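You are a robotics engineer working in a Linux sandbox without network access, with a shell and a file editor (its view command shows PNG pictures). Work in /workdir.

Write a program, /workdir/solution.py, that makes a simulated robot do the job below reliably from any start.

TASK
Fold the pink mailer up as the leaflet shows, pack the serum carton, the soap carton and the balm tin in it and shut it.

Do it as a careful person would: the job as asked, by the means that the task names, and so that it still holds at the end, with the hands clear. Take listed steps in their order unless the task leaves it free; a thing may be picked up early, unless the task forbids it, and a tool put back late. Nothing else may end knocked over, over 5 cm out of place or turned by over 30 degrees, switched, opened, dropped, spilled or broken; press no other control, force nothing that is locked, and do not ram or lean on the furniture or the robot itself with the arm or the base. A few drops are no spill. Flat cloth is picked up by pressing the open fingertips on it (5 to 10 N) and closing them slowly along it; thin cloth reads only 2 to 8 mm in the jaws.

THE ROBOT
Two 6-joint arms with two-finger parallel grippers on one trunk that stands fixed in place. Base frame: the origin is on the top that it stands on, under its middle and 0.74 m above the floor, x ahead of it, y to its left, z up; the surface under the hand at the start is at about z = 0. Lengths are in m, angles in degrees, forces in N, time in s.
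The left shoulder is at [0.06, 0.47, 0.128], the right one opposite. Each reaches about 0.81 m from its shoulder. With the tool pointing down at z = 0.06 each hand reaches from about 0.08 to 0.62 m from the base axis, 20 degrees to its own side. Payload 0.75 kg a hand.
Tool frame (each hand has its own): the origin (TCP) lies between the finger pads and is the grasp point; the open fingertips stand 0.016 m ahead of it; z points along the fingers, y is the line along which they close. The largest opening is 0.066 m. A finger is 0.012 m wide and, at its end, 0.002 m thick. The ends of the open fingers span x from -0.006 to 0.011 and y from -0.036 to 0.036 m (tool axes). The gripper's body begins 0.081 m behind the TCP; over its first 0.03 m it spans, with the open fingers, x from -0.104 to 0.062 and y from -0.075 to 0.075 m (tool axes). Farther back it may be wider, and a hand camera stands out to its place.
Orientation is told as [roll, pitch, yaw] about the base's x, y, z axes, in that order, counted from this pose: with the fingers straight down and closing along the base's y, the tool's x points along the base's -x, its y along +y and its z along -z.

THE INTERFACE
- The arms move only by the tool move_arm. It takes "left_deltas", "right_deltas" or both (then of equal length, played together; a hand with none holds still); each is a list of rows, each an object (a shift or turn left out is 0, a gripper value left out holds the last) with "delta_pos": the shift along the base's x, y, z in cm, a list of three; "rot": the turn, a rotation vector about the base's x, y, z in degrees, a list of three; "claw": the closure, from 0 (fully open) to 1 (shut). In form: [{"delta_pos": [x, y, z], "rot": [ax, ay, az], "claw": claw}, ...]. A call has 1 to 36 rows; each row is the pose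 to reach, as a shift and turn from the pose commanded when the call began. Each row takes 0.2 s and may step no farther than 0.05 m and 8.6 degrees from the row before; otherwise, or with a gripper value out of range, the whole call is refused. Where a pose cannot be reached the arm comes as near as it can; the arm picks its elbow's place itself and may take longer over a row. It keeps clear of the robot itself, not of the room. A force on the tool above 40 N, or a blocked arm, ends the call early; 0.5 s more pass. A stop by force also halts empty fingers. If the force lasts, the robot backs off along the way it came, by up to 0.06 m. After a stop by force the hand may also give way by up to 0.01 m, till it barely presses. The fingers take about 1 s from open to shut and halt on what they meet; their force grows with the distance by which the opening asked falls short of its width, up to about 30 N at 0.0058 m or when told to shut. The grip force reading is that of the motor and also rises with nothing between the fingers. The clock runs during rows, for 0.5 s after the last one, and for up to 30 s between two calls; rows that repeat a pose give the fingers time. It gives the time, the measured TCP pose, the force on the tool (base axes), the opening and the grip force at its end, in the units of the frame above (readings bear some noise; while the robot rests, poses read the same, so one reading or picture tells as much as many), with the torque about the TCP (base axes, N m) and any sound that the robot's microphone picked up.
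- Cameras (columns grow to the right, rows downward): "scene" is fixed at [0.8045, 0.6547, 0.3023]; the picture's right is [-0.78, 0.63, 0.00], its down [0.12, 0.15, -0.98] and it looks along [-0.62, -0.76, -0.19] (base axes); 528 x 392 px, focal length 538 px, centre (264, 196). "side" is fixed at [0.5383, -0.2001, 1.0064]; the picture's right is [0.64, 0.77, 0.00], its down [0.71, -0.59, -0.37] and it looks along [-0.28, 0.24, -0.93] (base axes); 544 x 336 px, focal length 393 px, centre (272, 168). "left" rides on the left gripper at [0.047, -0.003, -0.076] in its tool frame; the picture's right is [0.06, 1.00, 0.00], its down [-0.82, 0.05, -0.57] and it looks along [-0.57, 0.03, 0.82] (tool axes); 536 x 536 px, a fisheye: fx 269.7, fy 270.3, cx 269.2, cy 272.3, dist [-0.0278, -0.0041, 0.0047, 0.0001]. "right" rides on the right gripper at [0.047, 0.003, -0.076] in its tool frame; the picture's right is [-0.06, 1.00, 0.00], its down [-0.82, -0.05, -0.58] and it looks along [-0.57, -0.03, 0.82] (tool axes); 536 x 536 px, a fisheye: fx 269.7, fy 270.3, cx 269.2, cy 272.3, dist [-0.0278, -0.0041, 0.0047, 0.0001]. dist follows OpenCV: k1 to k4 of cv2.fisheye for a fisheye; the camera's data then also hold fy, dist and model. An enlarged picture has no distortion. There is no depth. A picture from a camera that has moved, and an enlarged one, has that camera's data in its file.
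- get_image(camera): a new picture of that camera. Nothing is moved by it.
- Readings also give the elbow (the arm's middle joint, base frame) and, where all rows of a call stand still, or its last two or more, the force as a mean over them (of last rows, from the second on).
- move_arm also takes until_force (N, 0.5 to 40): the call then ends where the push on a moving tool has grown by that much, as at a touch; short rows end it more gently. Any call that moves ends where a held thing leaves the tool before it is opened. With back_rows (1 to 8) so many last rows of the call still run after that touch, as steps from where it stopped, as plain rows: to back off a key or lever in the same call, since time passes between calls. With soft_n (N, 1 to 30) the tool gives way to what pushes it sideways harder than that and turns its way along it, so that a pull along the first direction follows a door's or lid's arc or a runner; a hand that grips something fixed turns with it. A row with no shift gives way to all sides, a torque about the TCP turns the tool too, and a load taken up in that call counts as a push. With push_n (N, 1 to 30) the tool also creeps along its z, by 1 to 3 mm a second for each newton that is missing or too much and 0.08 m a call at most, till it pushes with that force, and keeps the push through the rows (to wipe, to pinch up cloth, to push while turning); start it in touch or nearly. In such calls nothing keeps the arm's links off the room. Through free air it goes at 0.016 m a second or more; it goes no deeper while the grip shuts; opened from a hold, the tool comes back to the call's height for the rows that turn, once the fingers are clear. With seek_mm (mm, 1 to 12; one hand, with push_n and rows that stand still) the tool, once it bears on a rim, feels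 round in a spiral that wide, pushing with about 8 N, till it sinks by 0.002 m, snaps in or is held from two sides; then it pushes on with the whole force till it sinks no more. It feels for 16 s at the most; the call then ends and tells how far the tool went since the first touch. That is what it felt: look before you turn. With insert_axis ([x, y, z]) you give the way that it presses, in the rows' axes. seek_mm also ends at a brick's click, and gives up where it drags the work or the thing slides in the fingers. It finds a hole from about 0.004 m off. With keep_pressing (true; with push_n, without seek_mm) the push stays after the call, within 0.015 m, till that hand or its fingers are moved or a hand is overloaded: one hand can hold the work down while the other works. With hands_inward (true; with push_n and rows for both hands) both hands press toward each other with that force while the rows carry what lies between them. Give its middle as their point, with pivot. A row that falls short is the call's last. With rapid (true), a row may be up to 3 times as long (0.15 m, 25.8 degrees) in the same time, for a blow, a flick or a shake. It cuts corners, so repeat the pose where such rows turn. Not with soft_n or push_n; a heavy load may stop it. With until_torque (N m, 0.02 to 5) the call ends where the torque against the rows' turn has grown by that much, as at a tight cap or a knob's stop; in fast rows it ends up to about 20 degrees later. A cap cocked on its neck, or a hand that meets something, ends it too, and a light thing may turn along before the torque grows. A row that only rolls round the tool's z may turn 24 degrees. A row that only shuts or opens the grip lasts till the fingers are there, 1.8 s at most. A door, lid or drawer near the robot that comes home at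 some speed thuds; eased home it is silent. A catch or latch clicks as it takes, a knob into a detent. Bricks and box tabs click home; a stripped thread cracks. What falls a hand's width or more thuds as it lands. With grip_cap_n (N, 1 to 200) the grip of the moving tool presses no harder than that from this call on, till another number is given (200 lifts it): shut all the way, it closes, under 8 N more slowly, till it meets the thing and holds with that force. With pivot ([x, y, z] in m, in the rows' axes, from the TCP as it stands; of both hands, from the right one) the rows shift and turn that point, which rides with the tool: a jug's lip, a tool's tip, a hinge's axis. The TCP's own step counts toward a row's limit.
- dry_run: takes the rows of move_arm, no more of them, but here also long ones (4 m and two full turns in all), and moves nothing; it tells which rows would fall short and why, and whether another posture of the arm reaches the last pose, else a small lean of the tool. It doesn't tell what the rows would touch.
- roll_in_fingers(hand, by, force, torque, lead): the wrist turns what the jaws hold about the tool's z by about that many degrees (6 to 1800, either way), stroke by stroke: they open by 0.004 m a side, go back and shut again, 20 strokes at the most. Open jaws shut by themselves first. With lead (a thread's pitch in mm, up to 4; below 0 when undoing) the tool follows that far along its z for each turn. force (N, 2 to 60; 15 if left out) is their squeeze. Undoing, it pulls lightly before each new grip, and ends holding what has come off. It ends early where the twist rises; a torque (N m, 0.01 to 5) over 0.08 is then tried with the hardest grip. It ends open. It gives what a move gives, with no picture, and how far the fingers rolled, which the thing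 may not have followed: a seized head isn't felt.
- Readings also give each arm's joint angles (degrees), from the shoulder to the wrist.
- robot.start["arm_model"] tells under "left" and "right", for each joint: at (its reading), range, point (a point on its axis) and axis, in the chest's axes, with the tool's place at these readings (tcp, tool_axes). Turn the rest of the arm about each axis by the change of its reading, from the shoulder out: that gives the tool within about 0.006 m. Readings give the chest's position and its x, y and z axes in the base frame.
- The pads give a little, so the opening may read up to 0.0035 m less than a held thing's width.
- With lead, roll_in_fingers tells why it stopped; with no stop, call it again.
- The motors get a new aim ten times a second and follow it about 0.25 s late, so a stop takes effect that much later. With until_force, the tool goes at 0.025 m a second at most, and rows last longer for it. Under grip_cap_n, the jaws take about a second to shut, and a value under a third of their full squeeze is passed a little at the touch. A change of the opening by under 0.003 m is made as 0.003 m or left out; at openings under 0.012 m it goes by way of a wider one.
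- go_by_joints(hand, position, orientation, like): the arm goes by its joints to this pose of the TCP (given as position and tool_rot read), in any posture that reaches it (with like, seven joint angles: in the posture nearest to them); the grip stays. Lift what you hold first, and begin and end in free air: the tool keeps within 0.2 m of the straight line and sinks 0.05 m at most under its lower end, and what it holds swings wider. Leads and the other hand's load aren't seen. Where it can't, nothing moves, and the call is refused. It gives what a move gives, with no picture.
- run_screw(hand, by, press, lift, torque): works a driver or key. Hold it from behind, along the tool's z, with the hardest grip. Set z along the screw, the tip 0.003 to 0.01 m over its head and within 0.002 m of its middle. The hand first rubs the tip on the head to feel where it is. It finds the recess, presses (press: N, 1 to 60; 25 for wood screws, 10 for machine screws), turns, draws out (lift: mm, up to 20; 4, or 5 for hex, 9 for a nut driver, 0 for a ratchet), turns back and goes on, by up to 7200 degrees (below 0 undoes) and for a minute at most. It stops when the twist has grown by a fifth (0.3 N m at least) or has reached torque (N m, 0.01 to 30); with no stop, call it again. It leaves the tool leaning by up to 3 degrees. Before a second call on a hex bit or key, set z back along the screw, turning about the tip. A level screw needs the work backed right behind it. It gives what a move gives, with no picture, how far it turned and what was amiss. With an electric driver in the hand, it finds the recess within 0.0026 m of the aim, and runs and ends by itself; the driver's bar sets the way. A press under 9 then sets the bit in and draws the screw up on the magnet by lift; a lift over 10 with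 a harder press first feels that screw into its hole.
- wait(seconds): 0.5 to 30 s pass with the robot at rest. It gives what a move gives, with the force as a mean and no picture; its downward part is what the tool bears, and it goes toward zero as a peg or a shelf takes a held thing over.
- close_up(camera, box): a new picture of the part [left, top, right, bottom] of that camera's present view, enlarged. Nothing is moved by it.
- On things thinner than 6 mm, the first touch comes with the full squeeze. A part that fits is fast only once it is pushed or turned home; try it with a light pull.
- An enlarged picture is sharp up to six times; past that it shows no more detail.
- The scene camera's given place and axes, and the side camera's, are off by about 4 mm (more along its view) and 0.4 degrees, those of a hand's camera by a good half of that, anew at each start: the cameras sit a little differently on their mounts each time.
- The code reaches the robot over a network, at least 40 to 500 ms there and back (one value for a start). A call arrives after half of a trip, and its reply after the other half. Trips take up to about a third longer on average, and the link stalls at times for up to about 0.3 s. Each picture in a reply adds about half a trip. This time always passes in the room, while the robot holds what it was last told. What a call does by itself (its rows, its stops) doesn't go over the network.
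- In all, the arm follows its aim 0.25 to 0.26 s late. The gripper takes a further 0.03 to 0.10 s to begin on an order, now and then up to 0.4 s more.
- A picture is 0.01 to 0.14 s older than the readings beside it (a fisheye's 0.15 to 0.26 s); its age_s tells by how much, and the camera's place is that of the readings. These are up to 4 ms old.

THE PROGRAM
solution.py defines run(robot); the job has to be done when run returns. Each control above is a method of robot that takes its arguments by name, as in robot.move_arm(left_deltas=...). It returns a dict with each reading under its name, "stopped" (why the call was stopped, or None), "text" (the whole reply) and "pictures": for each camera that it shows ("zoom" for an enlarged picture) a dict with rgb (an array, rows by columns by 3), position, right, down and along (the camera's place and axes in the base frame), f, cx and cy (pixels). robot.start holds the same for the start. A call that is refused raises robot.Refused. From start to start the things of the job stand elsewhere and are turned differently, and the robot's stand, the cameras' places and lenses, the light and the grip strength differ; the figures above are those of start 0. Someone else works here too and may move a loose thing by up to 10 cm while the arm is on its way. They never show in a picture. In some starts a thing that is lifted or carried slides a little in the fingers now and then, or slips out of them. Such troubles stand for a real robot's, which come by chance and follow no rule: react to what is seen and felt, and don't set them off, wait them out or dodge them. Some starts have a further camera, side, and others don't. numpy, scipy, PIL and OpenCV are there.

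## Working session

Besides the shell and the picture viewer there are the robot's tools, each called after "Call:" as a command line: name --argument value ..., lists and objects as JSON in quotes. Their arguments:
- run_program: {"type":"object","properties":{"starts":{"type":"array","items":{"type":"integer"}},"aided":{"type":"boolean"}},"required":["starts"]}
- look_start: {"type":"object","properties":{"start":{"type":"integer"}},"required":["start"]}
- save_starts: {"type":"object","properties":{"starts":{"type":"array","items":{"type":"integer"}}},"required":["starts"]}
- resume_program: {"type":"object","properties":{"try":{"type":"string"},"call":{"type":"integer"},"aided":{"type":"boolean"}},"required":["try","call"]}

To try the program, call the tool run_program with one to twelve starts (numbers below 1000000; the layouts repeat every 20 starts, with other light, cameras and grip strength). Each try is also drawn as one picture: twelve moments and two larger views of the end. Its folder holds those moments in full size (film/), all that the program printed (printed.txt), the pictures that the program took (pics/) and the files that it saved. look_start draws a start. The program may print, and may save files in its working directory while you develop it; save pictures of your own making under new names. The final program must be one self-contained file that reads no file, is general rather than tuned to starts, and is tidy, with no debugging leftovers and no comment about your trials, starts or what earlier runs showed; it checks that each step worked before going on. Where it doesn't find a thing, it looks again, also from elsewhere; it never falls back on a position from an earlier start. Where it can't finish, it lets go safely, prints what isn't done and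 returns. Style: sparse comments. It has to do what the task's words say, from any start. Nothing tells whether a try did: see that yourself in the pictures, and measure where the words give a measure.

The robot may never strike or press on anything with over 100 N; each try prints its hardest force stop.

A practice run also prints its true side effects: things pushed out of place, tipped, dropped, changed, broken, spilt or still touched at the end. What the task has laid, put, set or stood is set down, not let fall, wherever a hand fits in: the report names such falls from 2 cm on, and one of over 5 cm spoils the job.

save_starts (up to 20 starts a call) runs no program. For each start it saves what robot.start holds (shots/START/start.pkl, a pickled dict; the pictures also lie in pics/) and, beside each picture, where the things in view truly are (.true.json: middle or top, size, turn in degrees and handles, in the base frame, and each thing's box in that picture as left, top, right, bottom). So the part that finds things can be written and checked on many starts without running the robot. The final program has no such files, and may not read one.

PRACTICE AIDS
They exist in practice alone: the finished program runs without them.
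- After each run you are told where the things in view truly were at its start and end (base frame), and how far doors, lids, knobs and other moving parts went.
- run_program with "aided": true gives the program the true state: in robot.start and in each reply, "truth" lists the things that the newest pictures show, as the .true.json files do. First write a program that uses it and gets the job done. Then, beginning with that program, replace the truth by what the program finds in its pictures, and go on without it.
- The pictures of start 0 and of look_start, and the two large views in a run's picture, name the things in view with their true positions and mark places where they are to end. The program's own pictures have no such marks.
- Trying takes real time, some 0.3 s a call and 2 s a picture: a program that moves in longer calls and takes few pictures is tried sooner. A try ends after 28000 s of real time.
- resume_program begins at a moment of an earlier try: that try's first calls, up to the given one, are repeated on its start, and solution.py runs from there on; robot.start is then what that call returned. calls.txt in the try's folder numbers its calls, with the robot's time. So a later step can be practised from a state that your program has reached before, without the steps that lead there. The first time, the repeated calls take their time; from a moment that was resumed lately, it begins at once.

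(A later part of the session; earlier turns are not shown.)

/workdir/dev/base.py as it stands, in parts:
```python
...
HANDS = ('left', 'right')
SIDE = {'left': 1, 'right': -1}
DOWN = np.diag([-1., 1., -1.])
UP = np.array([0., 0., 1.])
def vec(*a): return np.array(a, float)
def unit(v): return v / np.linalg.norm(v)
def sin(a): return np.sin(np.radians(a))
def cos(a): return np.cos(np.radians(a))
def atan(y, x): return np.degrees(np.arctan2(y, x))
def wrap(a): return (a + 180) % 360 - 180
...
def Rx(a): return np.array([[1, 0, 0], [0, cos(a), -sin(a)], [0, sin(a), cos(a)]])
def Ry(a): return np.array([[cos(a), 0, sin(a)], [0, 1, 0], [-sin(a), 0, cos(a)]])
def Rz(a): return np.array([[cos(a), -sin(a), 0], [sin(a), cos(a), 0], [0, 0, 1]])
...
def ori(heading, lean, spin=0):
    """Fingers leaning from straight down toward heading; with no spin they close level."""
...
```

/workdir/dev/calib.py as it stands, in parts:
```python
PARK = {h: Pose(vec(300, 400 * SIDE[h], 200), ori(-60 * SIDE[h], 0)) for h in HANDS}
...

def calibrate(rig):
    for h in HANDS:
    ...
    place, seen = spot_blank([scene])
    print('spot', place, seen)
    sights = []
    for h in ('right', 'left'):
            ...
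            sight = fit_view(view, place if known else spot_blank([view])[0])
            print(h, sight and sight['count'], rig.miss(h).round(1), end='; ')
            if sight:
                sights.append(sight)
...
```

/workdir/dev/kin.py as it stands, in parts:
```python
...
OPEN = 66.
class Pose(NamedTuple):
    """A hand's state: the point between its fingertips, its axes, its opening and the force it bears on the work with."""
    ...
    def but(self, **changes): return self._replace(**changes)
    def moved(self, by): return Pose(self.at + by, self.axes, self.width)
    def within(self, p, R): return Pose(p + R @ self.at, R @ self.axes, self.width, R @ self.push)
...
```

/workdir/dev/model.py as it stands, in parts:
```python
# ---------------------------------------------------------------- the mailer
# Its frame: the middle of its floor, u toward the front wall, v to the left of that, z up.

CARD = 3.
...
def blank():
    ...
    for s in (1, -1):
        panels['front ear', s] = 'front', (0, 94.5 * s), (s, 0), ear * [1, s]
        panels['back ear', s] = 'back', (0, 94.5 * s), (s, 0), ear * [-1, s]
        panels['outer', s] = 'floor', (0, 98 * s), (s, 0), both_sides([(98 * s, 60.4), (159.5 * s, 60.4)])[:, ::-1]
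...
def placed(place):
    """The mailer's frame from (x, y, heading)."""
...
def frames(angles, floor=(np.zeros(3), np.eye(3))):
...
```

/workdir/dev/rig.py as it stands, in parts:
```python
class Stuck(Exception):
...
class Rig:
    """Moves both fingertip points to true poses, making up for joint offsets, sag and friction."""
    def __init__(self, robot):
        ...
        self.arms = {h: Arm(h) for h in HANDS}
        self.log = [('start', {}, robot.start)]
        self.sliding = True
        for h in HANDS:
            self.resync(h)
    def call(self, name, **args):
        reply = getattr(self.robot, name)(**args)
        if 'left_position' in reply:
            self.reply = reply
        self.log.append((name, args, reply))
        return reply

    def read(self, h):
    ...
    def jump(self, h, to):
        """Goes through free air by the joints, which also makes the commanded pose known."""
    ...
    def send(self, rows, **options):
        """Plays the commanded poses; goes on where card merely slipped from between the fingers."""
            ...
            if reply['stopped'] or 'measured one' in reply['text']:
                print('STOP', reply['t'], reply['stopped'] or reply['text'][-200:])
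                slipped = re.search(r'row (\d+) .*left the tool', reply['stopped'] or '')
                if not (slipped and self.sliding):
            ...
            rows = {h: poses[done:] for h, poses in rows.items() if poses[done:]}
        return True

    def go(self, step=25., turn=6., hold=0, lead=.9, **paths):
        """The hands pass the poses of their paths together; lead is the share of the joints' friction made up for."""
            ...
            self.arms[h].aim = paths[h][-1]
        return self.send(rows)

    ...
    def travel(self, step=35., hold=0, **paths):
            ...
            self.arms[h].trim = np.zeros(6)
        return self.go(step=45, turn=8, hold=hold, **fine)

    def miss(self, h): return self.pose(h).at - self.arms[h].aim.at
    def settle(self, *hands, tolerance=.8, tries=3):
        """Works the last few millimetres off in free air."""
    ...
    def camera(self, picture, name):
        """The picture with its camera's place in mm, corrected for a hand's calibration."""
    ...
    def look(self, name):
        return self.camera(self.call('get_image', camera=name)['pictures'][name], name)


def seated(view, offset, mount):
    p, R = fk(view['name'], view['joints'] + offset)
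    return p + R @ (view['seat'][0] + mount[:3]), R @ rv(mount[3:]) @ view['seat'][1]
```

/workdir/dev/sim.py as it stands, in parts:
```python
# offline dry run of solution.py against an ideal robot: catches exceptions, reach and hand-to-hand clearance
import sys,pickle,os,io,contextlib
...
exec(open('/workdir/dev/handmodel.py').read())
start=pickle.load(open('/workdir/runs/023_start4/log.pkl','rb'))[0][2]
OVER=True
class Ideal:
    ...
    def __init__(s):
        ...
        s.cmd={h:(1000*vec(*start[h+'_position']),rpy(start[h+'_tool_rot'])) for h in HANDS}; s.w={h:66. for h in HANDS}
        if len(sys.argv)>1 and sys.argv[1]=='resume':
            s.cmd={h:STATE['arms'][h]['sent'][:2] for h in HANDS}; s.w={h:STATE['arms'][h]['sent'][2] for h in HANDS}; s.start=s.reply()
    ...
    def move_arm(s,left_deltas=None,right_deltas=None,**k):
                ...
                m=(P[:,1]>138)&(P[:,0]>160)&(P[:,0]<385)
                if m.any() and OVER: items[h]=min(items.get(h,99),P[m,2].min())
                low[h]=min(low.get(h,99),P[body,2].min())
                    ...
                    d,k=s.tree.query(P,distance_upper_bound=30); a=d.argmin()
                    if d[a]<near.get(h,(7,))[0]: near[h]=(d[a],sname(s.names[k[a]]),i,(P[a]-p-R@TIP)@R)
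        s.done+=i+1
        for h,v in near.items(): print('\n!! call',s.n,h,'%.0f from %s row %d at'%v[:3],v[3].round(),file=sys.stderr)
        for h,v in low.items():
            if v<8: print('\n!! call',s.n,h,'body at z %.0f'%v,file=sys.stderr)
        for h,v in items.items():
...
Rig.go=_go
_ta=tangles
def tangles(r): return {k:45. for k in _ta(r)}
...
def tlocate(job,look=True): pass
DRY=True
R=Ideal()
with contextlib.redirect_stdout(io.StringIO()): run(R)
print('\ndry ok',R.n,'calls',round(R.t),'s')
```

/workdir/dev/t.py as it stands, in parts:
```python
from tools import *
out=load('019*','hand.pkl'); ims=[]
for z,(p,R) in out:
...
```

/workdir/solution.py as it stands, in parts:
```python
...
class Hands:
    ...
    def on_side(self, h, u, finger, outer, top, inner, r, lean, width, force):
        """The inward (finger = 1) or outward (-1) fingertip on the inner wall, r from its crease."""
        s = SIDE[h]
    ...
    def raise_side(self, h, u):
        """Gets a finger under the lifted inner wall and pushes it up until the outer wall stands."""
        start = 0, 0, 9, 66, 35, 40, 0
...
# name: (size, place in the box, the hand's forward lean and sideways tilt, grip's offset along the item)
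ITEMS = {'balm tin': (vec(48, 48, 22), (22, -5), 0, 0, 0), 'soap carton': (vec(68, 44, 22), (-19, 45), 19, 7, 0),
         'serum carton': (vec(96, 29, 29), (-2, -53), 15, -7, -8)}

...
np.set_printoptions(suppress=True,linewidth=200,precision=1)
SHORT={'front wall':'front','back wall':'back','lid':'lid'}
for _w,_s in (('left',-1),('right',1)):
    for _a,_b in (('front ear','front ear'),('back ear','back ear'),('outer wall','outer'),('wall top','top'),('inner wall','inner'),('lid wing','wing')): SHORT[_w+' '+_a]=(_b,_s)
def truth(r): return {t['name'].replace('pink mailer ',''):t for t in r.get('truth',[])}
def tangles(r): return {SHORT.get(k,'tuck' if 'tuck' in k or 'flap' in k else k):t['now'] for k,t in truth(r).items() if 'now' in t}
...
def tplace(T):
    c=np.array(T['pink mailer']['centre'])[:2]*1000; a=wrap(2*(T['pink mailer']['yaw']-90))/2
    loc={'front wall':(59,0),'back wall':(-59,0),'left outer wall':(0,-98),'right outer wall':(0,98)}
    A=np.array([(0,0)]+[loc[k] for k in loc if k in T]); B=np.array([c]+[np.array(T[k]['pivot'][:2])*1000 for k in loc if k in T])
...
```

View /workdir/runs/057_start4/film.png

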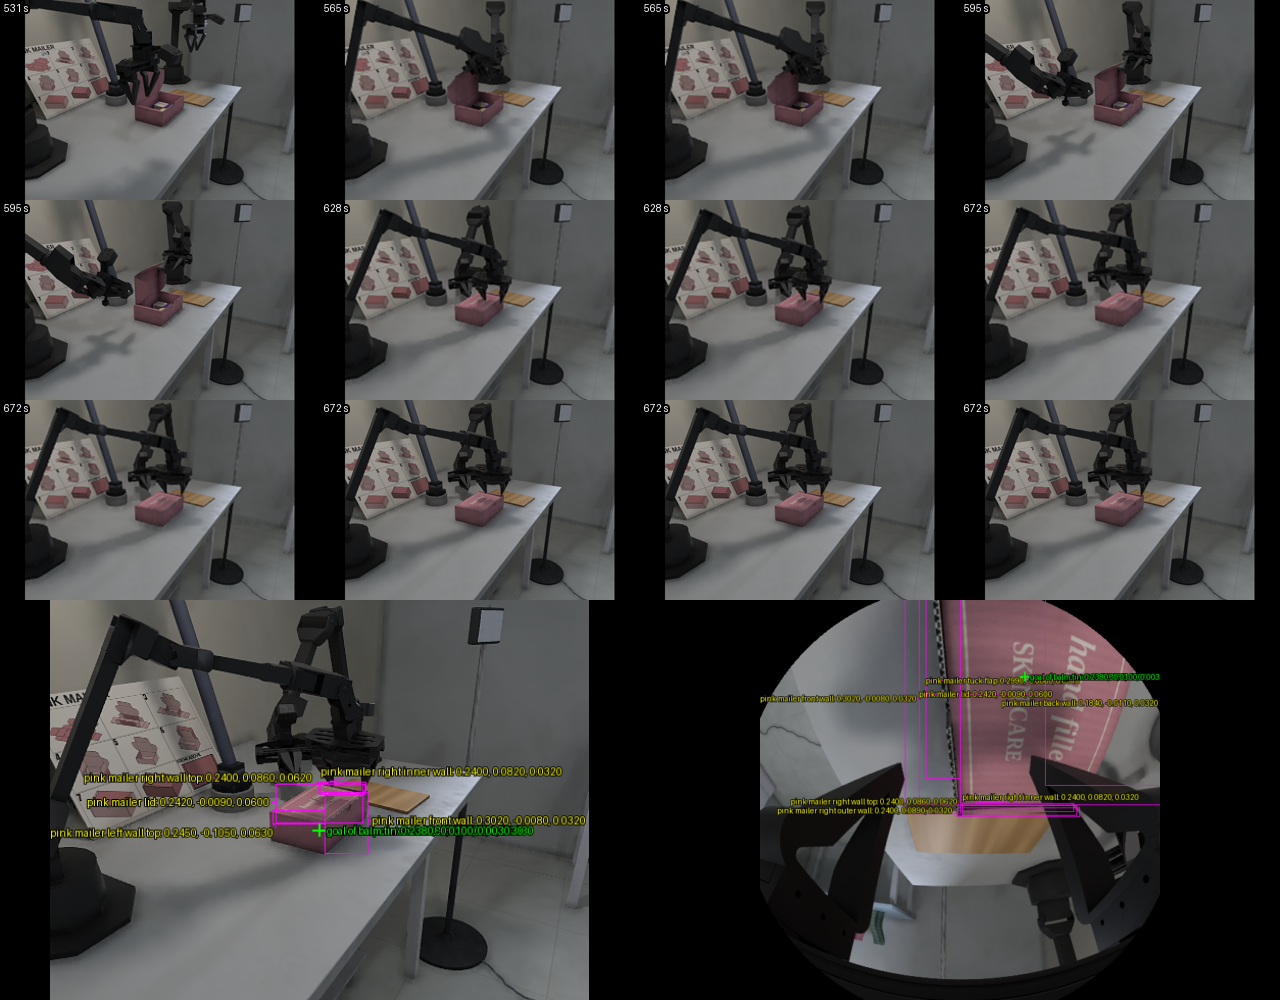

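```bash
cd /workdir/dev; df -h /workdir | tail -1; du -sh ../runs; mkdir -p old; cp job.py old/job_v1.py; cp devx.py old/devx_v1.py; cp sim.py old/sim_v1.py; mv e[0-9]*.py g[0-9x].py f[12].py h[123].py cal1.py cal2*.py an2.py t.py old/
cat > job.py <<'E'


# ---------------------------------------------------------------- handling

FOLD_PLACE, PACK_PLACE = vec(279, -128, 4), vec(236, -14, 0)
BOX = {'front': 90, 'back': 90, **{(name, s): 90 for name in ('front ear', 'back ear', 'outer', 'top', 'inner') for s in (1, -1)}}


def other(h): return HANDS[h == 'left']
def along(z, x): return np.c_[x, np.cross(z, x), z]
def inward(h, lean, spin=90): return ori(-90 * SIDE[h], lean, spin * SIDE[h])


def by_lower_tip(point, axes, width=OPEN, push=np.zeros(3)):
    """The pose that brings the lower of the two fingertips to this point."""
    return Pose(point + axes[:, 1] * np.sign(axes[2, 1]) * width / 2, axes, width, push)


def on_panel(pose, panel, **angles):
    """Carries a pose on the flat blank along with a panel of the erected box."""
    return pose.within(*frames({**BOX, **angles})[panel])


class Hands:
    """Moves given in the mailer's frame."""

    def __init__(self, rig, place):
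        self.rig, self.place, self.angles = rig, place, {}

    def world(self, paths): return {h: [to.within(*placed(self.place)) for to in path] for h, path in paths.items()}

    def local(self, pose):
        p, R = placed(self.place)
        return pose.within(-R.T @ p, R.T)

    def aim(self, h): return self.local(self.rig.arms[h].aim)
    def pose(self, h): return self.local(self.rig.pose(h))
    def go(self, step=25., turn=6., hold=0, lead=.9, **paths): self.rig.go(step, turn, hold, lead, **self.world(paths))
    def travel(self, hold=0, **paths): self.rig.travel(hold=hold, **self.world(paths))

    def rise(self, h, z):
        now = self.aim(h)
        if now.at[2] < z - 1:
            self.go(**{h: [now.moved(4 * UP), now.moved(max(z - now.at[2], 4) * UP)]})

    def against(self, h, path, share=.7, **options):
        """Takes this hand along the path while the other, which holds the mailer, bears against its push."""
        holder = self.aim(other(h))
        bearing = [holder.but(push=holder.push * UP - share * to.push * [1, 1, 0]) for to in path]
        self.go(**options, **{h: path, other(h): bearing})

    def land(self, h, to, start=70):
        """Comes down on what lies at this pose, and learns the fingertips' height from the touch."""
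        self.travel(**{h: [to.moved(start * UP)]})
        self.go(step=15, **{h: [to.moved(14 * UP), to.moved(7 * UP)]})
        self.rig.settle(h, tries=2)
        self.go(step=2.5, **{h: [to.moved(-UP), to.moved(-UP).but(push=-3 * UP)]})
        arm = self.rig.arms[h]
        arm.low = np.clip(arm.low + self.pose(h).at[2] - to.at[2], -6, 6)

    def pin(self, h, u, v, axes, force, start):
        """Holds the mailer down with the shut fingertips."""
        to = Pose(vec(u, v, CARD + 5 * abs(axes[2, 0]) + 2 * abs(axes[2, 1])), axes, 0)
        self.land(h, to, start)
        self.go(**{h: [to.but(push=-force * UP)]})

    def drag(self, hands, to, turning):
        """Slides the mailer, which these hands hold, to another place."""
        grips, paths = {h: self.aim(h) for h in hands}, {h: [] for h in hands}
        for t, share in ((.02, .15), (.25, .3), (.5, .3), (.75, .3), (1, .3), (1, 0)):
            for h, grip in grips.items():
                first, last, pose = (grip.within(*placed(self.place + k * (to - self.place))) for k in (0, 1, t))
                push = pose.push + share * (1 - pose.push[2]) * unit(last.at - first.at + 1e-6)
                paths[h].append(pose.but(push=push, axes=pose.axes if turning else first.axes))
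        self.rig.go(12, 3, **paths)
        self.place = to

    def lift(self, h, hinge, length, angle, force):
        """Raises a flat panel at the side by the friction of one fingertip on its edge, till the crease takes a set."""
        out = vec(0, SIDE[h], 0)
        def at(a, r, force=0., down=0.):
            way = out * cos(a) + UP * sin(a)
            return by_lower_tip(hinge + r * way - down * UP, inward(h, 8), 42, -force * way - down * UP)
        self.land(h, at(0, length + 5), 80)
        self.go(step=3, **{h: [at(0, length + 5, 0, .8), at(0, length - 3, 0, .8)]})
        self.go(lead=0, **{h: [at(0, length - 3, f, .8) for f in (force / 2, force)]})
        self.go(lead=0, **{h: [at(a, length - 3, force) for a in np.r_[2:angle + 1:4]]})
        self.go(step=6, **{h: [at(angle, length), at(angle - 4, length + 14)]})

    def fold(self, h, hinge, out, length, axes, width, angle, force, wait=0):
        """Gets a fingertip under a raised panel and pushes it over."""
        def at(a, r, force=0.):
            normal = UP * cos(a) - out * sin(a)
            return by_lower_tip(hinge + r * (out * cos(a) + UP * sin(a)) + 1.5 * (UP - normal), axes, width, force * normal)
        self.travel(**{h: [at(45, length + 45)]})
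        self.go(step=15, **{h: [at(8, length + 18)]})
        self.against(h, [at(a, length - 13, force * np.clip(a / 25 - 1, 0, 1)) for a in np.linspace(10, angle, 19)], step=8, hold=3)
        if wait:
            self.rig.call('wait', seconds=wait)
        self.against(h, [at(a, length - 13) for a in np.linspace(angle, 75, 8)] + [at(70, length + 20)], step=10)

    # The front wall and the ears

    def wedge_front_wall(self):
        """Slides a finger under the raised ear and on under the wall, and lifts that."""
        def at(a, v, push=(0, 0, 0)):
            return by_lower_tip(vec(59 + 46 * cos(a), v, 46 * sin(a)), inward('right', 52), OPEN, vec(*push))
        self.travel(right=[at(4, -172).moved(40 * UP)])
        self.go(step=15, right=[at(4, -165)])
        self.rig.settle('right')
        self.go(step=6, right=[at(4, -135), at(3, -100, (0, 3, 0)), at(3, -80, (0, 4, 0))])
        self.go(step=5, right=[at(a, -80, (-5 * sin(a), 0, 5 * cos(a))) for a in range(10, 61, 10)])
        self.go(step=10, right=[at(40, -84), at(22, -100), at(18, -175)])

    def sweep_front_ear(self, h):
        """Pushes the ear round its upright hinge, low down, so that the wall stays where it is."""
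        s = SIDE[h]
        def at(a, force=0.):
            way, normal = vec(-sin(a), s * cos(a), 0), vec(-cos(a), -s * sin(a), 0)
            axes = ori(-s * np.interp(a, [40, 120], [135, 90]), 38, 90 * s)
            return Pose(vec(60, 94.5 * s, 16) + 44 * way - 4 * normal, axes, 0, force * normal)
        self.travel(**{h: [at(-80).moved(70 * UP)]})
        self.go(step=12, **{h: [at(a, 2 * (a > -30)) for a in np.r_[-80:131:10]]})
        self.go(step=15, **{h: [at(a) for a in (110, 85, 60, 40)] + [at(40).moved(65 * UP)]})

    def crease_front_ear(self, h):
        """Brings the ear on round with one finger and pinches it against the wall."""
        s = SIDE[h]
        axes, hinge = inward(h, 10 if s < 0 else 18, 0), vec(60, 94.5 * s, 40)
        def at(a): return Pose(hinge + 40 * vec(-sin(a), s * cos(a), 0) + [OPEN / 2, 0, 0], axes)
        self.travel(**{h: [at(25).moved(45 * UP)]})
        self.go(step=12, **{h: [at(a) for a in np.r_[25:131:15]]})
        self.go(step=5, hold=8, **{h: [Pose(hinge + [-2, -35 * s, 0], axes, 0)]})
        self.go(step=5, **{h: [at(135)]})
        self.go(step=12, **{h: [at(a) for a in (115, 95, 75)]})

    def on_back_ear(self, angle, width=0, press=8):
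        up, out = vec(-cos(angle), 0, sin(angle)), vec(sin(angle), 0, cos(angle))
        return Pose(vec(-59, -94.5, 1.5) + 34 * up + 30 * out, ori(180, angle - 60 + min(angle / 2, 10), 180), width, -press * UP)

    def take_back_ear(self):
        grip = self.on_back_ear(0, 24, 0)
        self.travel(right=[grip.moved(90 * UP), grip.moved(50 * UP)])
        self.go(step=12, right=[grip])
        self.rig.settle('right')
        self.go(hold=4, right=[grip.but(width=0)])

    def raise_back_wall(self):
        self.go(step=4, turn=4, right=[self.on_back_ear(a) for a in range(0, 94, 3)])

    def leave_back_ear(self):
        self.go(hold=2, right=[self.on_back_ear(92, 0, 0), self.on_back_ear(92, 22, 0)])
        self.go(right=[self.on_back_ear(92, 22, 0).moved(vec(30, 0, 50))])

    # The side walls

    def on_side(self, h, finger, outer, top, inner, r, lean, width, force):
        """The inward (finger = 1) or outward (-1) fingertip on the inner wall, r from its crease."""
        s = SIDE[h]
        def way(a): return vec(0, s * cos(a), sin(a))
        total = outer + top + inner
        tip = vec(8, 98 * s, 1.5) + 61.5 * way(outer) + 6 * way(outer + top) + r * way(total) + 1.5 * way(total - 90)
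        return Pose(tip - finger * way(180 - lean) * width / 2, inward(h, lean), width, force * way(total + 90))

    def along_side(self, h, finger, *stages, hold=0):
        stages, path = vec(*stages), []
        for a, b in zip(stages, stages[1:]):
            n = int(max(abs(b - a)[:3].max() / 7, abs(b - a)[3] / 8, abs(b - a)[6] / 4, 1))
            path += [self.on_side(h, finger, *(a + t * (b - a))) for t in np.linspace(0, 1, n + 1)[1:]]
        self.against(h, path, .8, step=12, hold=hold)

    def raise_side(self, h):
        """Gets a finger under the lifted inner wall and pushes it up until the outer wall stands."""
        start = 0, 0, 9, 66, 35, 40, 0
        self.travel(**{h: [self.on_side(h, -1, *start).moved(60 * UP)]})
        self.go(step=15, **{h: [self.on_side(h, -1, *start)]})
        self.along_side(h, -1, start, (0, 0, 11, 42, 35, 40, 0), (0, 10, 25, 42, 35, 40, 2.5), (90, 10, 25, 42, 35, 40, 2.5))
        self.along_side(h, -1, (90, 10, 25, 42, 35, 40, 0), (25, 5, 20, 42, 35, OPEN, 0))

    def crease_top(self, h):
        """Pushes so near the wall's two creases that the outer one has to give."""
        start, over = (25, 5, 20, 10, 35, OPEN, 0), (90, 100, 25, 10, 20, OPEN, 15)
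        self.go(step=10, **{h: [self.on_side(h, -1, *start)]})
        self.rig.settle(h, tries=2)
        self.along_side(h, -1, start, (90, 5, 20, 10, 35, OPEN, 3))
        self.along_side(h, -1, (90, 5, 20, 10, 35, OPEN, 3), (90, 10, 25, 10, 35, OPEN, 13), (90, 50, 25, 10, 35, OPEN, 14))
        self.along_side(h, -1, (90, 50, 25, 10, 35, OPEN, 14), over, hold=12)
        self.along_side(h, -1, over, (88, 60, 20, 10, 35, OPEN, 2), (32, 48, 15, 10, 35, OPEN, 0))
        self.go(**{h: [self.aim(h).moved(vec(0, 25 * SIDE[h], 45)), self.aim(h).moved(vec(0, 60 * SIDE[h], 70))]})

    def astride(self, h, width, z, down=0., v=95):
        return Pose(vec(8, SIDE[h] * v, z), inward(h, 0), width, -down * UP)

    def roll_side(self, h):
        """One finger stands the outer wall up, the other rolls the inner wall down over the ears."""
        s = SIDE[h]
        def at(a, r=48, lean=48, width=50, force=3.):
            normal = vec(0, -s * sin(a), cos(a))
            tip = vec(8, s * (98 + r * cos(a)), 1.5 + r * sin(a)) - 1.5 * normal
            return by_lower_tip(tip, inward(h, lean), width, force * normal)
        def squeezing(width, z, down): return self.astride(h, width, z, down, 99.5 - max(width, 9) / 2)
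        near = at(42, force=0).moved(vec(0, 55 * s, 0))
        self.travel(**{h: [near.moved(90 * UP), near]})
        self.go(step=10, **{h: [at(42, force=1)]})
        self.go(step=8, **{h: [at(a) for a in range(48, 91, 6)]})
        self.go(step=6, **{h: [at(90, 38, 35, 58, 2)]})
        self.along_side(h, 1, (90, 72, 20, 40, 35, 58, 3), (90, 92, 25, 40, 14, 48, 4), (90, 95, 40, 40, 0, 38, 4))
        self.go(step=4, hold=2, **{h: [squeezing(38, 15, 3)]})
        self.go(hold=3, **{h: [squeezing(w, 13, 5) for w in (34, 30, 26, 22, 18, 14, 10, 5, 0)]})

    def leave_side(self, h):
        """Eases the pinch so that the tabs drop into their slots."""
        self.go(hold=4, **{h: [self.astride(h, 12, 13, 4)]})
        self.go(hold=1, **{h: [self.astride(h, 24, 13)]})
        self.go(**{h: [self.astride(h, 24, 85)]})

    def seat_side(self, h):
        """Presses on the inner edge of the wall's top, which drives the tabs home."""
        def at(z, force=0.): return Pose(vec(20, 91 * SIDE[h], z), inward(h, 0, 180), 0, -force * UP)
        self.travel(**{h: [at(90)]})
        self.go(step=5, **{h: [at(72)]})
        self.rig.settle(h)
        self.go(step=3, hold=2, **{h: [at(65, f) for f in (0, 5, 10, 15, 20)]})
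        self.go(**{h: [at(66), at(90)]})

    def take_side(self, h):
        self.travel(**{h: [self.astride(h, 26, 85)]})
        self.go(step=12, **{h: [self.astride(h, 26, 30)]})
        self.rig.settle(h)
        self.go(hold=4, **{h: [self.astride(h, 0, 30)]})
        self.go(**{h: [self.astride(h, 0, 30, 6)]})

    def let_side_go(self, h):
        self.go(hold=3, **{h: [self.aim(h).but(push=0 * UP), self.aim(h).but(width=24, push=0 * UP)]})
        self.rise(h, 90)

    # The lid

    def on_tuck(self, h, angle, width=0, down=0., back=0.):
        s = SIDE[h]
        axes = along(vec(cos(35), -s * sin(35), 0), vec(sin(35), s * cos(35), 0))
        return on_panel(Pose(vec(-250, 10 * s, 1.5) - back * axes[:, 2], axes, width), 'tuck', tuck=angle).but(push=-down * UP)

    def take_tuck(self, h, angle):
        self.travel(**{h: [self.on_tuck(h, angle, 40, back=130), self.on_tuck(h, angle, 40, back=70)]})
        self.go(step=15, **{h: [self.on_tuck(h, angle, 40)]})
        self.rig.settle(h)
        self.go(hold=5, **{h: [self.on_tuck(h, angle)]})

    def crease_tuck(self, h):
        self.go(hold=2, **{h: [self.on_tuck(h, a, 0, 8) for a in range(0, 106, 5)]})
        self.go(**{h: [self.on_tuck(h, a, 0, 8) for a in range(100, 54, -5)]})

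    def leave_tuck(self, h, angle):
        self.go(hold=2, **{h: [self.on_tuck(h, angle), self.on_tuck(h, angle, 24)]})
        self.go(**{h: [self.on_tuck(h, angle, 24, back=110)]})

    def on_wing(self, h, angle, force=0.):
        s, width = SIDE[h], 4 + 40 * max(sin(angle), 0)
        at = vec(40 * sin(angle) - 59.5 - width / 2, s * (89 + 40 * cos(angle)), 119)
        return Pose(at, ori(-87 * s, 68), width, force * vec(max(cos(angle), 0), -s * sin(angle), 0))

    def pinch_wing(self, h):
        """Brings the wing round with one finger and pinches it against the lid."""
        start = self.on_wing(h, -45)
        self.travel(**{h: [start.moved(vec(30, 95 * SIDE[h], 50)), start.moved(vec(0, 45 * SIDE[h], 5)), start]})
        self.rig.settle(h, tries=2)
        self.against(h, [self.on_wing(h, a, np.interp(a, [-10, 15], [0, 2.5])) for a in range(-41, 156, 7)], step=8)
        self.against(h, [self.on_wing(h, 180).moved(vec(4, 0, 0)).but(width=0)], hold=5)

    def leave_wing(self, h):
        path = [self.on_wing(h, a) for a in range(165, 74, -10)]
        self.go(step=8, **{h: path + [path[-1].moved(vec(0, 60 * SIDE[h], 25))]})

    def shut_lid(self):
        """One finger bends the tuck under and the other brings the lid down, with the left hand behind the box."""
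        def spot(panel, u, tuck, lid, force, off=0.):
            return on_panel(Pose(vec(u, 15, -off), DOWN, 0, force * UP), panel, tuck=tuck, lid=lid)

        def held(tip, finger, slope, width, push):
            return Pose(tip - finger * width / 2 * vec(cos(slope), 0, -sin(slope)), Ry(slope) @ ori(90, 15), width, push)

        def bending(tuck, off=0.):
            front = spot('tuck', -263, tuck, 0, np.interp(tuck, [55, 105], [0, 5]), off)
            return held(front.at, 1, np.interp(tuck, [60, 107], [-5, -22]), np.interp(tuck, [60, 107], [46, 35]), front.push)

        def corner(lid):
            front = spot('tuck', -263, 107, lid, 5)
            rear = spot('lid', np.interp(lid, [0, 50], [-216, -203]), 107, lid, min(lid / 10, 3))
            way = front.at - rear.at
            return held(front.at, 1, atan(-way[2], way[0]), np.linalg.norm(way), front.push + rear.push)

        def pressing(lid, slope, width, force, off=0.):
            rear = spot('lid', -203, 90, lid, force, off)
            return held(rear.at, -1, slope, width, rear.push)

        def both(path, hold=0):
            self.go(step=6, hold=hold, right=path, left=[stop.but(push=vec(max(.2 * to.push[2] - to.push[0], 0), 0, 0)) for to in path])

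        stop = Pose(vec(-63, 30, 45), ori(-45, 72), 0)
        self.travel(left=[stop.moved(vec(0, 210, 70)), stop.moved(vec(-45, 140, 40)), stop.moved(vec(-25, 30, 10)), stop.moved(vec(-6, 0, 0))],
                    right=[bending(40, 25).moved(vec(0, -150, 40)), bending(40, 25), bending(40, 4)])
        self.rig.settle(*HANDS)
        both([bending(t) for t in range(44, 108, 7)])
        both([corner(a) for a in range(2, 69, 3)])
        both([pressing(68, 24, 48, 4), pressing(69, 20, OPEN, 4)], 1)
        both([pressing(a, np.interp(a, [70, 85], [18, 0]), OPEN, 5) for a in range(71, 91, 2)] + [pressing(90, 0, OPEN, 9)], 10)
        both([pressing(90, 0, OPEN, 0), pressing(90, 0, OPEN, 0, 20)])
        self.go(left=[stop.moved(vec(-25, 30, 10)), stop.moved(vec(-45, 140, 60))])
E
cat > plan.py <<'E'


# ---------------------------------------------------------------- the job

# name: (size, place in the box, the hand's forward lean and sideways tilt, the grip's offset along the item)
ITEMS = {'balm tin': (vec(48, 48, 22), (22, -5), 0, 0, 0),
         'soap carton': (vec(68, 44, 22), (-19, 45), 19, 7, 0),
         'serum carton': (vec(96, 29, 29), (-2, -53), 15, -7, -8)}


def lookout(h): return Pose(vec(35, 165 * SIDE[h], 160), inward(h, 18))


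class Job(Hands):
    def see(self, h, *names):
        """Looks at the mailer from this hand's side, and takes its place and the named angles from that."""
        self.rise(h, 135)
        if np.linalg.norm(self.aim(h).at - lookout(h).at) > 12:
            self.travel(hold=2, **{h: [lookout(h)]})
        self.measure(h, names)

    def hold(self, h, u, v, axes, force=18):
        near = self.aim(h).at[2] < 30
        self.rise(h, 22)
        self.pin(h, u, v, axes, force, 18 if near else 130)
        self.see(other(h))

    def until(self, h, name, least, expect, action):
        """Repeats the action until the crease is seen to stand at this angle or more."""
        for _ in range(3):
            self.angles.pop(name, None)
            action()
            self.angles.update({name: expect} if np.isscalar(expect) else expect)
            self.see(h, *([name] if np.isscalar(expect) else expect))
            if self.angles[name] >= least:
                return
        raise Stuck('the crease of the %s did not take' % (name if isinstance(name, str) else name[0]))

    def square_blank(self):
        for _ in range(3):
            self.see('right')
            if (abs(self.place - FOLD_PLACE) < [7, 7, 2.5]).all():
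                return
            self.pin('left', 20, 80, inward('left', 40, 0), 5, 90)
            self.pin('right', 20, -80, inward('right', 15), 5, 90)
            self.drag(HANDS, FOLD_PLACE, False)
            self.rise('left', 60)
        self.see('right')

    def front_wall(self):
        self.hold('left', 85, 50, inward('left', 40, 0))
        self.until('right', ('front ear', -1), 14, 29, lambda: self.lift('right', vec(85, -94.5, 0), 55.8, 62, 7))
        self.hold('left', 30, 45, inward('left', 40, 0))
        self.until('right', 'front', 14, 28, self.wedge_front_wall)
        self.hold('left', -18, -22, ori(-35, 38, 90))
        self.until('right', 'front', 86, 95, lambda: self.fold('right', vec(59, -22, 0), vec(1, 0, 0), 61.3, ori(150, 45, 90), 0, 170, 10, 10))

    def ears(self, h):
        s = SIDE[h]
        v, grip = (45, ori(-65, 35, 90)) if s < 0 else (-45, inward('right', 8, 180))
        hinge, ear = vec(-88, 94.5 * s, 0), ('back ear', s)
        self.hold(other(h), -88, v, grip)
        self.until(h, ear, 14, 29, lambda: self.lift(h, hinge, 55.8, 62, 7))
        self.until(h, ear, 82, 93, lambda: self.fold(h, hinge, vec(0, s, 0), 55.8, inward(h, 35), 30, 173, 2))
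        self.hold(other(h), -24, v, grip, 18 if s < 0 else 24)
        self.until(h, ('front ear', s), 82, {('front ear', s): 93, 'front': 88}, lambda: (self.sweep_front_ear(h), self.crease_front_ear(h)))

    def right_ears(self): self.ears('right')

    def left_ears(self):
        self.see('left')
        self.ears('left')

    def crease_side(self, h):
        s = SIDE[h]
        self.until(h, ('inner', s), 14, {('inner', s): 25, ('top', s): 8}, lambda: self.lift(h, vec(0, 162.5 * s, 0), 62.7, 70, 9))
        self.until(h, ('top', s), 42, {('outer', s): 48, ('top', s): 54, ('inner', s): 25}, lambda: (self.raise_side(h), self.crease_top(h)))

    def close_side(self, h):
        s = SIDE[h]
        for name in ('outer', 'top', 'inner'):
            del self.angles[name, s]
        self.roll_side(h)
        self.leave_side(h)
        self.seat_side(h)
        self.angles.update({(name, s): 90 for name in ('outer', 'top', 'inner')})

    def left_crease(self): self.crease_side('left')

    def back_wall(self):
        self.see('right')
        self.take_back_ear()
        self.raise_back_wall()
        self.angles['back'] = 88
        self.see('left', 'back')

    def left_side(self):
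        self.close_side('left')
        self.take_side('left')
        self.leave_back_ear()
        self.see('right')

    def right_crease(self): self.crease_side('right')

    def right_side(self):
        self.close_side('right')
        self.see('right')

    def bring_box(self):
        self.rig.travel(right=[Pose(vec(300, -300, 190), inward('right', 10))])
        self.drag(['left'], PACK_PLACE, True)
        self.let_side_go('left')
        self.see('left')

    def pack(self, name):
        rig, (size, (u, v), lean, tilt, off) = self.rig, ITEMS[name]
        grip = Pose(vec(off, 0, 9), ori(180, lean, 180), min(size[1] + 26, OPEN))
        gate = grip.within(vec(35, 170, 95), np.eye(3))
        at, yaw = self.find(name, None)
        self.rise('left', 160)
        rig.travel(hold=2, left=[grip.within(at + 90 * UP, Rz(yaw)).but(width=OPEN)])
        at, yaw = self.find(name, (at, yaw))
        take = grip.within(at, Rz(yaw))
        rig.go(step=15, left=[take.moved((size[2] + 10) * UP), take.moved((size[2] - 3) * UP)])
        rig.settle('left')
        rig.go(step=10, left=[take])
        rig.go(hold=5, left=[take.but(width=0)])
        held = grip.but(width=0)
        put = held.within(vec(u, v, CARD + size[1] / 2 * abs(sin(tilt))), Rx(tilt))
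        rig.go(step=15, left=[held.within(at + 80 * UP, Rz(yaw))])
        self.travel(left=[gate.but(width=0), put.moved(vec(10, 0, 85))])
        self.measure('left', ())
        self.go(step=15, left=[put.moved(70 * UP), put.moved(30 * UP)])
        rig.settle('left')
        self.go(step=6, left=[put.moved(-UP)])
        self.go(hold=3, left=[put.but(width=size[1] + 5)])
        self.go(step=15, left=[put.moved(by).but(width=size[1] + 5) for by in (60 * UP, vec(15, 0, 95))])
        self.see('left')

    def tin(self): self.pack('balm tin')
    def soap(self): self.pack('soap carton')
    def serum(self): self.pack('serum carton')

    def flaps(self):
        self.take_tuck('left', 0)
        self.crease_tuck('left')
        self.angles['tuck'] = 55
        for h in ('right', 'left'):
            if h == 'left':
                self.take_tuck('right', 55)
            self.pinch_wing(h)
            self.leave_wing(h)
            self.angles['wing', SIDE[h]] = 96
            self.leave_tuck(other(h), 55)
            self.see(other(h), ('wing', SIDE[h]), 'tuck')

    def lid(self):
        self.shut_lid()
        self.angles.update(lid=90, tuck=90)
        self.see('right', 'lid')

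    STEPS = (square_blank, front_wall, right_ears, left_ears, left_crease, back_wall, left_side, right_crease, right_side,
             bring_box, tin, soap, serum, flaps, lid)
E
cat > devx.py <<'E'


# ---- dev only
import sys, traceback
np.set_printoptions(suppress=True,linewidth=200,precision=1)
SHORT={'front wall':'front','back wall':'back','lid':'lid'}
for _w,_s in (('left',-1),('right',1)):
    for _a,_b in (('front ear','front ear'),('back ear','back ear'),('outer wall','outer'),('wall top','top'),('inner wall','inner'),('lid wing','wing')): SHORT[_w+' '+_a]=(_b,_s)
def truth(r): return {t['name'].replace('pink mailer ',''):t for t in r.get('truth',[])}
def tangles(r): return {SHORT.get(k,'tuck' if 'tuck' in k or 'flap' in k else k):t['now'] for k,t in truth(r).items() if 'now' in t}
def sname(k): return k if isinstance(k,str) else ''.join(w[:2] for w in k[0].split())+'+-'[k[1]<0]
def tplace(T):
    c=np.array(T['pink mailer']['centre'])[:2]*1000; a=wrap(2*(T['pink mailer']['yaw']-90))/2
    loc={'front wall':(59,0),'back wall':(-59,0),'left outer wall':(0,-98),'right outer wall':(0,98)}
    A=np.array([(0,0)]+[loc[k] for k in loc if k in T]); B=np.array([c]+[np.array(T[k]['pivot'][:2])*1000 for k in loc if k in T])
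    return least_squares(lambda x:np.r_[(A@Rz(x[2])[:2,:2].T+x[:2]-B).ravel(),(x[2]-a)*1.0],[*c,a]).x
DRY=False
class D: log=[]; looks=[]; marks={}; job=None; gauge=np.zeros(3); known={}; rig=None
def packed(view):
    v={k:x for k,x in view.items() if k not in('pink','light','rgb')}; v['png']=cv2.imencode('.png',view['rgb'])[1]; return v
def _call(self,name,**args):
    reply=getattr(self.robot,name)(**args)
    if 'left_position' in reply: self.reply=reply
    self.heard+=reply['text'].count('click')
    D.known.update(truth(reply)); D.rig=self
    st=[(f.name,f.lineno) for f in traceback.extract_stack()[:-1] if f.filename.endswith('solution.py') and f.name not in('<lambda>','send','go','travel','<module>','run')]
    D.log.append(dict(name=name,stack=st,args={k:(len(v) if 'deltas' in k else v) for k,v in args.items()},reply={k:v for k,v in reply.items() if k not in('pictures','arm_model')},
        aim={h:tuple(a.aim) for h,a in self.arms.items()},pose={h:tuple(self.pose(h)) for h in HANDS},low={h:a.low for h,a in self.arms.items()},place=None if D.job is None else D.job.place.copy()))
    return reply
Rig.call=_call
def state_of(job):
    return dict(arms={h:dict(vars(a),aim=tuple(a.aim),sent=tuple(a.sent)) for h,a in job.rig.arms.items()},calls=len(D.log)+D.base,gauge=D.gauge,known=dict(D.known),
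        job={k:pickle.loads(pickle.dumps(v)) for k,v in vars(job).items() if k!='rig'},fixed=job.rig.fixed)
def restore(robot,S):
    rig=Rig(robot); rig.fixed=S['fixed']
    for h,a in S['arms'].items():
        vars(rig.arms[h]).update(a)
        for k in ('aim','sent'): setattr(rig.arms[h],k,Pose(*a[k]))
    job=Job(rig,S['job']['place']); vars(job).update(S['job']); D.gauge=S['gauge']; D.known=dict(S['known']); D.base=S['calls']
    return job
def gather(job,h,tag,names=(),centre=None,half=150):
    rig=job.rig; views=[rig.look(h),rig.zoom('scene',placed(job.place)[0]+[0,0,50] if centre is None else centre,half)]
    if D.more:
        if 'side' in rig.fixed: views.append(rig.zoom('side',placed(job.place)[0]+[0,0,50] if centre is None else centre,half+70))
    D.looks.append(dict(tag=tag,call=len(D.log)+D.base,step=D.step,hand=h,names=names,views=[packed(v) for v in views],place=job.place.copy(),angles=dict(job.angles),truth=dict(D.known),fresh=truth(D.log[-1]['reply']),gauge=D.gauge,
        poses={k:tuple(rig.pose(k)) for k in HANDS}))
def t_measure(self,h,names):
    if DRY: return
    gather(self,h,'mailer',names)
    if 'pink mailer' not in truth(D.log[-1]['reply']): self.rig.look('scene')
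    self.place=tplace(truth(D.log[-1]['reply']))+D.gauge
    A=tangles({'truth':D.known.values()}); self.angles.update({k:A[k] for k in names if k in A})
def t_find(self,name,near):
    if not DRY:
        if near is None: self.rig.look('scene')
        else: gather(self,'left','item',(name,),near[0],110)
    t=D.known[name]; yaw=t['yaw']%180 if name!='balm tin' else 70
    return vec(*(1000*vec(*t['centre'][:2])+D.gauge[:2]),1000*t['foot_top_z'][0]),min(yaw,104)
def dev_run(robot,first=None,last=None,aided=('measure','find'),more=True):
    D.base=0; D.more=more; D.step='calibrate'; D.known.update(truth(robot.start)); job=None
    if 'measure' in aided: Job.measure=t_measure
    if 'find' in aided: Job.find=t_find
    names=[s.__name__ for s in Job.STEPS]
    try:
        if first: job=restore(robot,STATE)
        elif DRY: rig=Rig(robot); [rig.jump(h,PARK[h]) for h in HANDS]; job=Job(rig,vec(*D.dry_place))
        else:
            rig=Rig(robot); job=Job(rig,calibrate(rig))
            if aided: rig.look('scene'); D.gauge=job.place-tplace(truth(D.log[-1]['reply']))
        D.job=job
        for step in Job.STEPS[names.index(first) if first else 0:names.index(last)+1 if last else None]:
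            D.step=step.__name__; D.marks[D.step]=state_of(job)
            if DRY: print('\n==',D.step,file=sys.stderr)
            step(job)
        print('DONE',D.step); D.marks['end']=state_of(job)
    except Stuck as e:
        print('STUCK in',D.step,e)
        if DRY: raise
    finally:
        if not DRY: pickle.dump(dict(log=D.log,looks=D.looks,marks=D.marks,base=D.base,gauge=D.gauge),open('dev.pkl','wb'))
E
python3 - <<'E'
s=open('rig.py').read()
s=s.replace("""        self.log = [('start', {}, robot.start)]
        self.sliding = True
""","""        self.sliding, self.heard = True, 0
        self.fixed = {name: self.camera(picture, name) for name, picture in robot.start.get('pictures', {}).items() if name not in HANDS}
""")
s=s.replace("""        self.log.append((name, args, reply))
""","""        self.heard += reply['text'].count('click')
""")
s=s.replace("""                print('STOP', reply['t'], reply['stopped'] or reply['text'][-200:])
""","")
s=s.replace("""

def seated(""","""
    def zoom(self, name, centre, half):
        \"\"\"An enlarged picture by a fixed camera of what lies this far round a point.\"\"\"
        view = self.fixed[name]
        size = vec(*view['rgb'].shape[1::-1])
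        reach = size * np.clip(half * view['f'] / ((centre - view['position']) @ view['axes'][:, 2]) / size[1], 1 / 12, 1 / 2)
        middle = np.clip(project(view, centre), reach, size - reach)
        reply = self.call('close_up', camera=name, box=[*map(float, middle - reach), *map(float, middle + reach)])
        return self.camera(reply['pictures']['zoom'], name)


def seated(""")
s=s.replace("        return True\n\n    def go","\n    def go").replace("        return self.send(rows)","        self.send(rows)").replace("        return self.go(step=45","        self.go(step=45")
open('rig.py','w').write(s)
s=open('calib.py').read()
s=s.replace("    print('spot', place, seen)\n","").replace("            print(h, sight and sight['count'], rig.miss(h).round(1), end='; ')\n","").replace("    print('\\nplace', place.round(1), own.round(1), rms)\n","    print('calibrated', len(sights), place.round(1), round(rms, 2))\n")
open('calib.py','w').write(s)
E
echo "base.py kin.py rig.py model.py vision.py calib.py job.py plan.py devx.py" > LIB
cat > ../mk <<'E'
#!/bin/bash
# usage: mk 'dev_run args' [run glob, step]
cd /workdir/dev; cat $(cat LIB) > ../solution.py
if [ -n "$2" ]; then python3 -c "
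import base64,glob,pickle,sys
S=pickle.load(open(sorted(glob.glob('/workdir/runs/$2'))[-1]+'/dev.pkl','rb'))['marks']['$3']
for v in S['fixed'].values(): v['rgb']=v['rgb'][...,:0]; v.pop('pink',0); v.pop('light',0)
print('import base64\nSTATE=pickle.loads(base64.b64decode(%r))'%base64.b64encode(pickle.dumps(S))); print('resume at call',S['calls'],file=sys.stderr)" >> ../solution.py; fi
echo "def run(robot): dev_run(robot,$1)" >> ../solution.py; python3 -m py_compile ../solution.py; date
E
python3 - <<'E'
s=open('sim.py').read()
s=s.replace("start=pickle.load(open('/workdir/runs/023_start4/log.pkl','rb'))[0][2]","start=pickle.load(open('/workdir/runs/023_start4/log.pkl','rb'))[0][2]; D.dry_place=eval(os.environ.get('PLACE','279,-128,4'))")
s=s.replace("if len(sys.argv)>1 and sys.argv[1]=='resume':","if 'STATE' in globals():")
s=s[:s.index("_ta=tangles")]+'''DRY=True
_c=Rig.call
def _cc(self,name,**a):
    WHERE[:]=[f.name for f in traceback.extract_stack() if f.filename.endswith('solution.py') and f.name not in('<lambda>','send','go','<module>','run','dev_run','until','against')][1:]
    return _c(self,name,**a)
Rig.call=_cc
R=Ideal()
with contextlib.redirect_stdout(io.StringIO()): run(R)
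print('\\ndry ok',R.n,'calls',round(R.t),'s')
'''
s=s.replace("OVER=True","OVER=True; WHERE=[]")
s=s.replace("print('\\n!! call',s.n,","print('!',s.n,'/'.join(WHERE[-3:]),")
s=s.replace("if m.any() and OVER:","if m.any() and 'pack' not in WHERE and D.step not in('flaps','lid'):")
s=s.replace("near.get(h,(7,))","near.get(h,(5,))")
open('sim.py','w').write(s)
E
cd ..; ./mk ''; python3 dev/sim.py 2>&1 | grep -v '^$' | cut -c1-130
```

```text
/dev/vda        252G  2.2G   79G   3% /
662M	../runs
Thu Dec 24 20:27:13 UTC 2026
== square_blank
== front_wall
! 24 wedge_front_wall right 1 from frea- row 10 at [  4. -37. -40.]
! 25 wedge_front_wall right 1 from frea- row 0 at [  4. -55. -40.]
! 26 wedge_front_wall right 1 from frea- row 6 at [  5. -35.   0.]
== right_ears
! 67 ears/sweep_front_ear right 0 from frea- row 15 at [  3. -10. -16.]
! 68 ears/sweep_front_ear right 1 from frea- row 1 at [-30. -24. -56.]
! 71 ears/crease_front_ear right 1 from front row 2 at [5. 2. 0.]
== left_ears
! 81 ears/hold/pin right 4 from baea- row 0 at [-31.   6. -64.]
! 103 ears/sweep_front_ear left 1 from frea+ row 21 at [-28.  24. -52.]
! 104 ears/sweep_front_ear left 1 from frea+ row 4 at [-27.  24. -48.]
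! 107 ears/crease_front_ear left 1 from front row 2 at [-7.  4. -4.]
== left_crease
! 122 crease_side/raise_side left over the items at z 21
! 123 crease_side/raise_side/along_side left 2 from in+ row 2 at [-16.  22. -24.]
! 123 crease_side/raise_side/along_side left over the items at z 31
! 128 crease_side/crease_top/along_side hands clear by 14 at row 6
== back_wall
! 136 take_back_ear right 1 from baea- row 0 at [ 2.  4. -4.]
! 137 raise_back_wall right 0 from baea- row 6 at [  2.  -1. -12.]
! 138 raise_back_wall right 1 from frea- row 0 at [-19.   3. -32.]
== left_side
! 143 close_side/roll_side/along_side right 0 from baea- row 7 at [  3.   2. -16.]
! 145 close_side/roll_side left 1 from frea+ row 8 at [-23.  -4. -40.]
! 146 close_side/leave_side left 2 from frea+ row 0 at [-5. -6. -0.]
! 149 seat_side/travel/travel left 4 from lid row 9 at [ 33.  75. -88.]
! 151 close_side/seat_side left 1 from frea+ row 5 at [ 2.  0. -0.]
! 152 close_side/seat_side left 2 from frea+ row 0 at [ 6.  4. -4.]
! 153 take_side/travel/travel left 4 from tuck row 1 at [ 33.  75. -88.]
! 155 take_side left 1 from ou+ row 0 at [ 2.  0. -4.]
! 156 take_side left 1 from ou+ row 0 at [ 2.  0. -4.]
! 157 leave_back_ear right 1 from baea- row 0 at [-2.  2.  0.]
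== right_crease
! 172 crease_side/raise_side/along_side left 0 from ou+ row 0 at [ 2.  1. -8.]
! 172 crease_side/raise_side/along_side right 1 from in- row 3 at [ -5. -20.   0.]
! 173 crease_side/raise_side/along_side left 0 from ou+ row 2 at [ 2.  1. -8.]
! 175 crease_side/crease_top/along_side left 0 from ou+ row 0 at [ 2.  1. -8.]
! 176 crease_side/crease_top/along_side left 1 from frea+ row 3 at [-19.  -3. -32.]
! 177 crease_side/crease_top/along_side left 1 from frea+ row 6 at [-19.  -3. -32.]
! 178 crease_side/crease_top/along_side left 0 from ou+ row 3 at [-9.  1. -8.]
== right_side
! 185 close_side/roll_side/along_side left 1 from ou+ row 0 at [-9.  1. -8.]
! 187 close_side/roll_side right 1 from frea- row 7 at [-18.   5. -28.]
! 188 close_side/leave_side right 1 from frea- row 0 at [-5.  6. -0.]
! 191 seat_side/travel/travel right 4 from lid row 9 at [ 33. -75. -88.]
! 193 close_side/seat_side right 5 from frea- row 7 at [2. 2. 0.]
== bring_box
! 198 drag left 1 from ou+ row 1 at [ -5. -10. -16.]
! 199 let_side_go left 1 from in+ row 0 at [ 2. -6. -8.]
== tin
== soap
! 223 pack left 4 from in+ row 0 at [-27.  48. -48.]
== serum
! 235 pack left 4 from in- row 0 at [-27. -41. -48.]
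== flaps
! 241 take_tuck left 0 from tuck row 0 at [ 2. -4. -4.]
! 242 crease_tuck left 0 from tuck row 0 at [ 2. -4. -4.]
! 245 pinch_wing left 1 from tuck row 0 at [ -7.  -3. -28.]
! 245 pinch_wing right 0 from wi- row 11 at [ 2. 15. -8.]
! 246 pinch_wing left 1 from tuck row 0 at [ -5.  -2. -20.]
! 246 pinch_wing right 1 from lid row 0 at [-28.   5. -52.]
! 247 leave_wing right 1 from lid row 2 at [-5. 13. -0.]
! 248 leave_tuck left 1 from tuck row 0 at [ -5.  -2. -20.]
! 253 take_tuck right 1 from tuck row 0 at [  2.   8. -12.]
! 255 pinch_wing right 1 from tuck row 12 at [  2.   8. -12.]
! 255 pinch_wing left 0 from wi+ row 10 at [-12. -13. -16.]
! 256 pinch_wing left 1 from lid row 0 at [-3. -6. -8.]
! 256 pinch_wing right 1 from tuck row 0 at [  2.   8. -12.]
! 257 leave_wing left 1 from lid row 2 at [ -5. -13.  -0.]
! 258 leave_tuck right 1 from tuck row 0 at [  2.   8. -12.]
== lid
! 261 shut_lid/travel/travel left 1 from tuck row 20 at [-125.  -17.  -97.]
! 262 shut_lid/travel/travel right 0 from tuck row 12 at [  5. -23.   0.]
! 263 shut_lid/both left 1 from back row 1 at [-5.  0.  0.]
! 263 shut_lid/both right 0 from tuck row 10 at [  4. -35. -32.]
! 264 shut_lid/both left 1 from back row 22 at [-5. -0. -0.]
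! 264 shut_lid/both right 0 from tuck row 11 at [-31.  42. -64.]
! 265 shut_lid/both left 1 from back row 0 at [-7.  4. -4.]
! 266 shut_lid/both left 1 from back row 0 at [-7.  4. -4.]
! 267 shut_lid/both left 1 from back row 0 at [-9.  6. -8.]
! 267 shut_lid/both right 3 from tuck row 4 at [ -33.   75. -112.]
dry ok 270 calls 607 s
```

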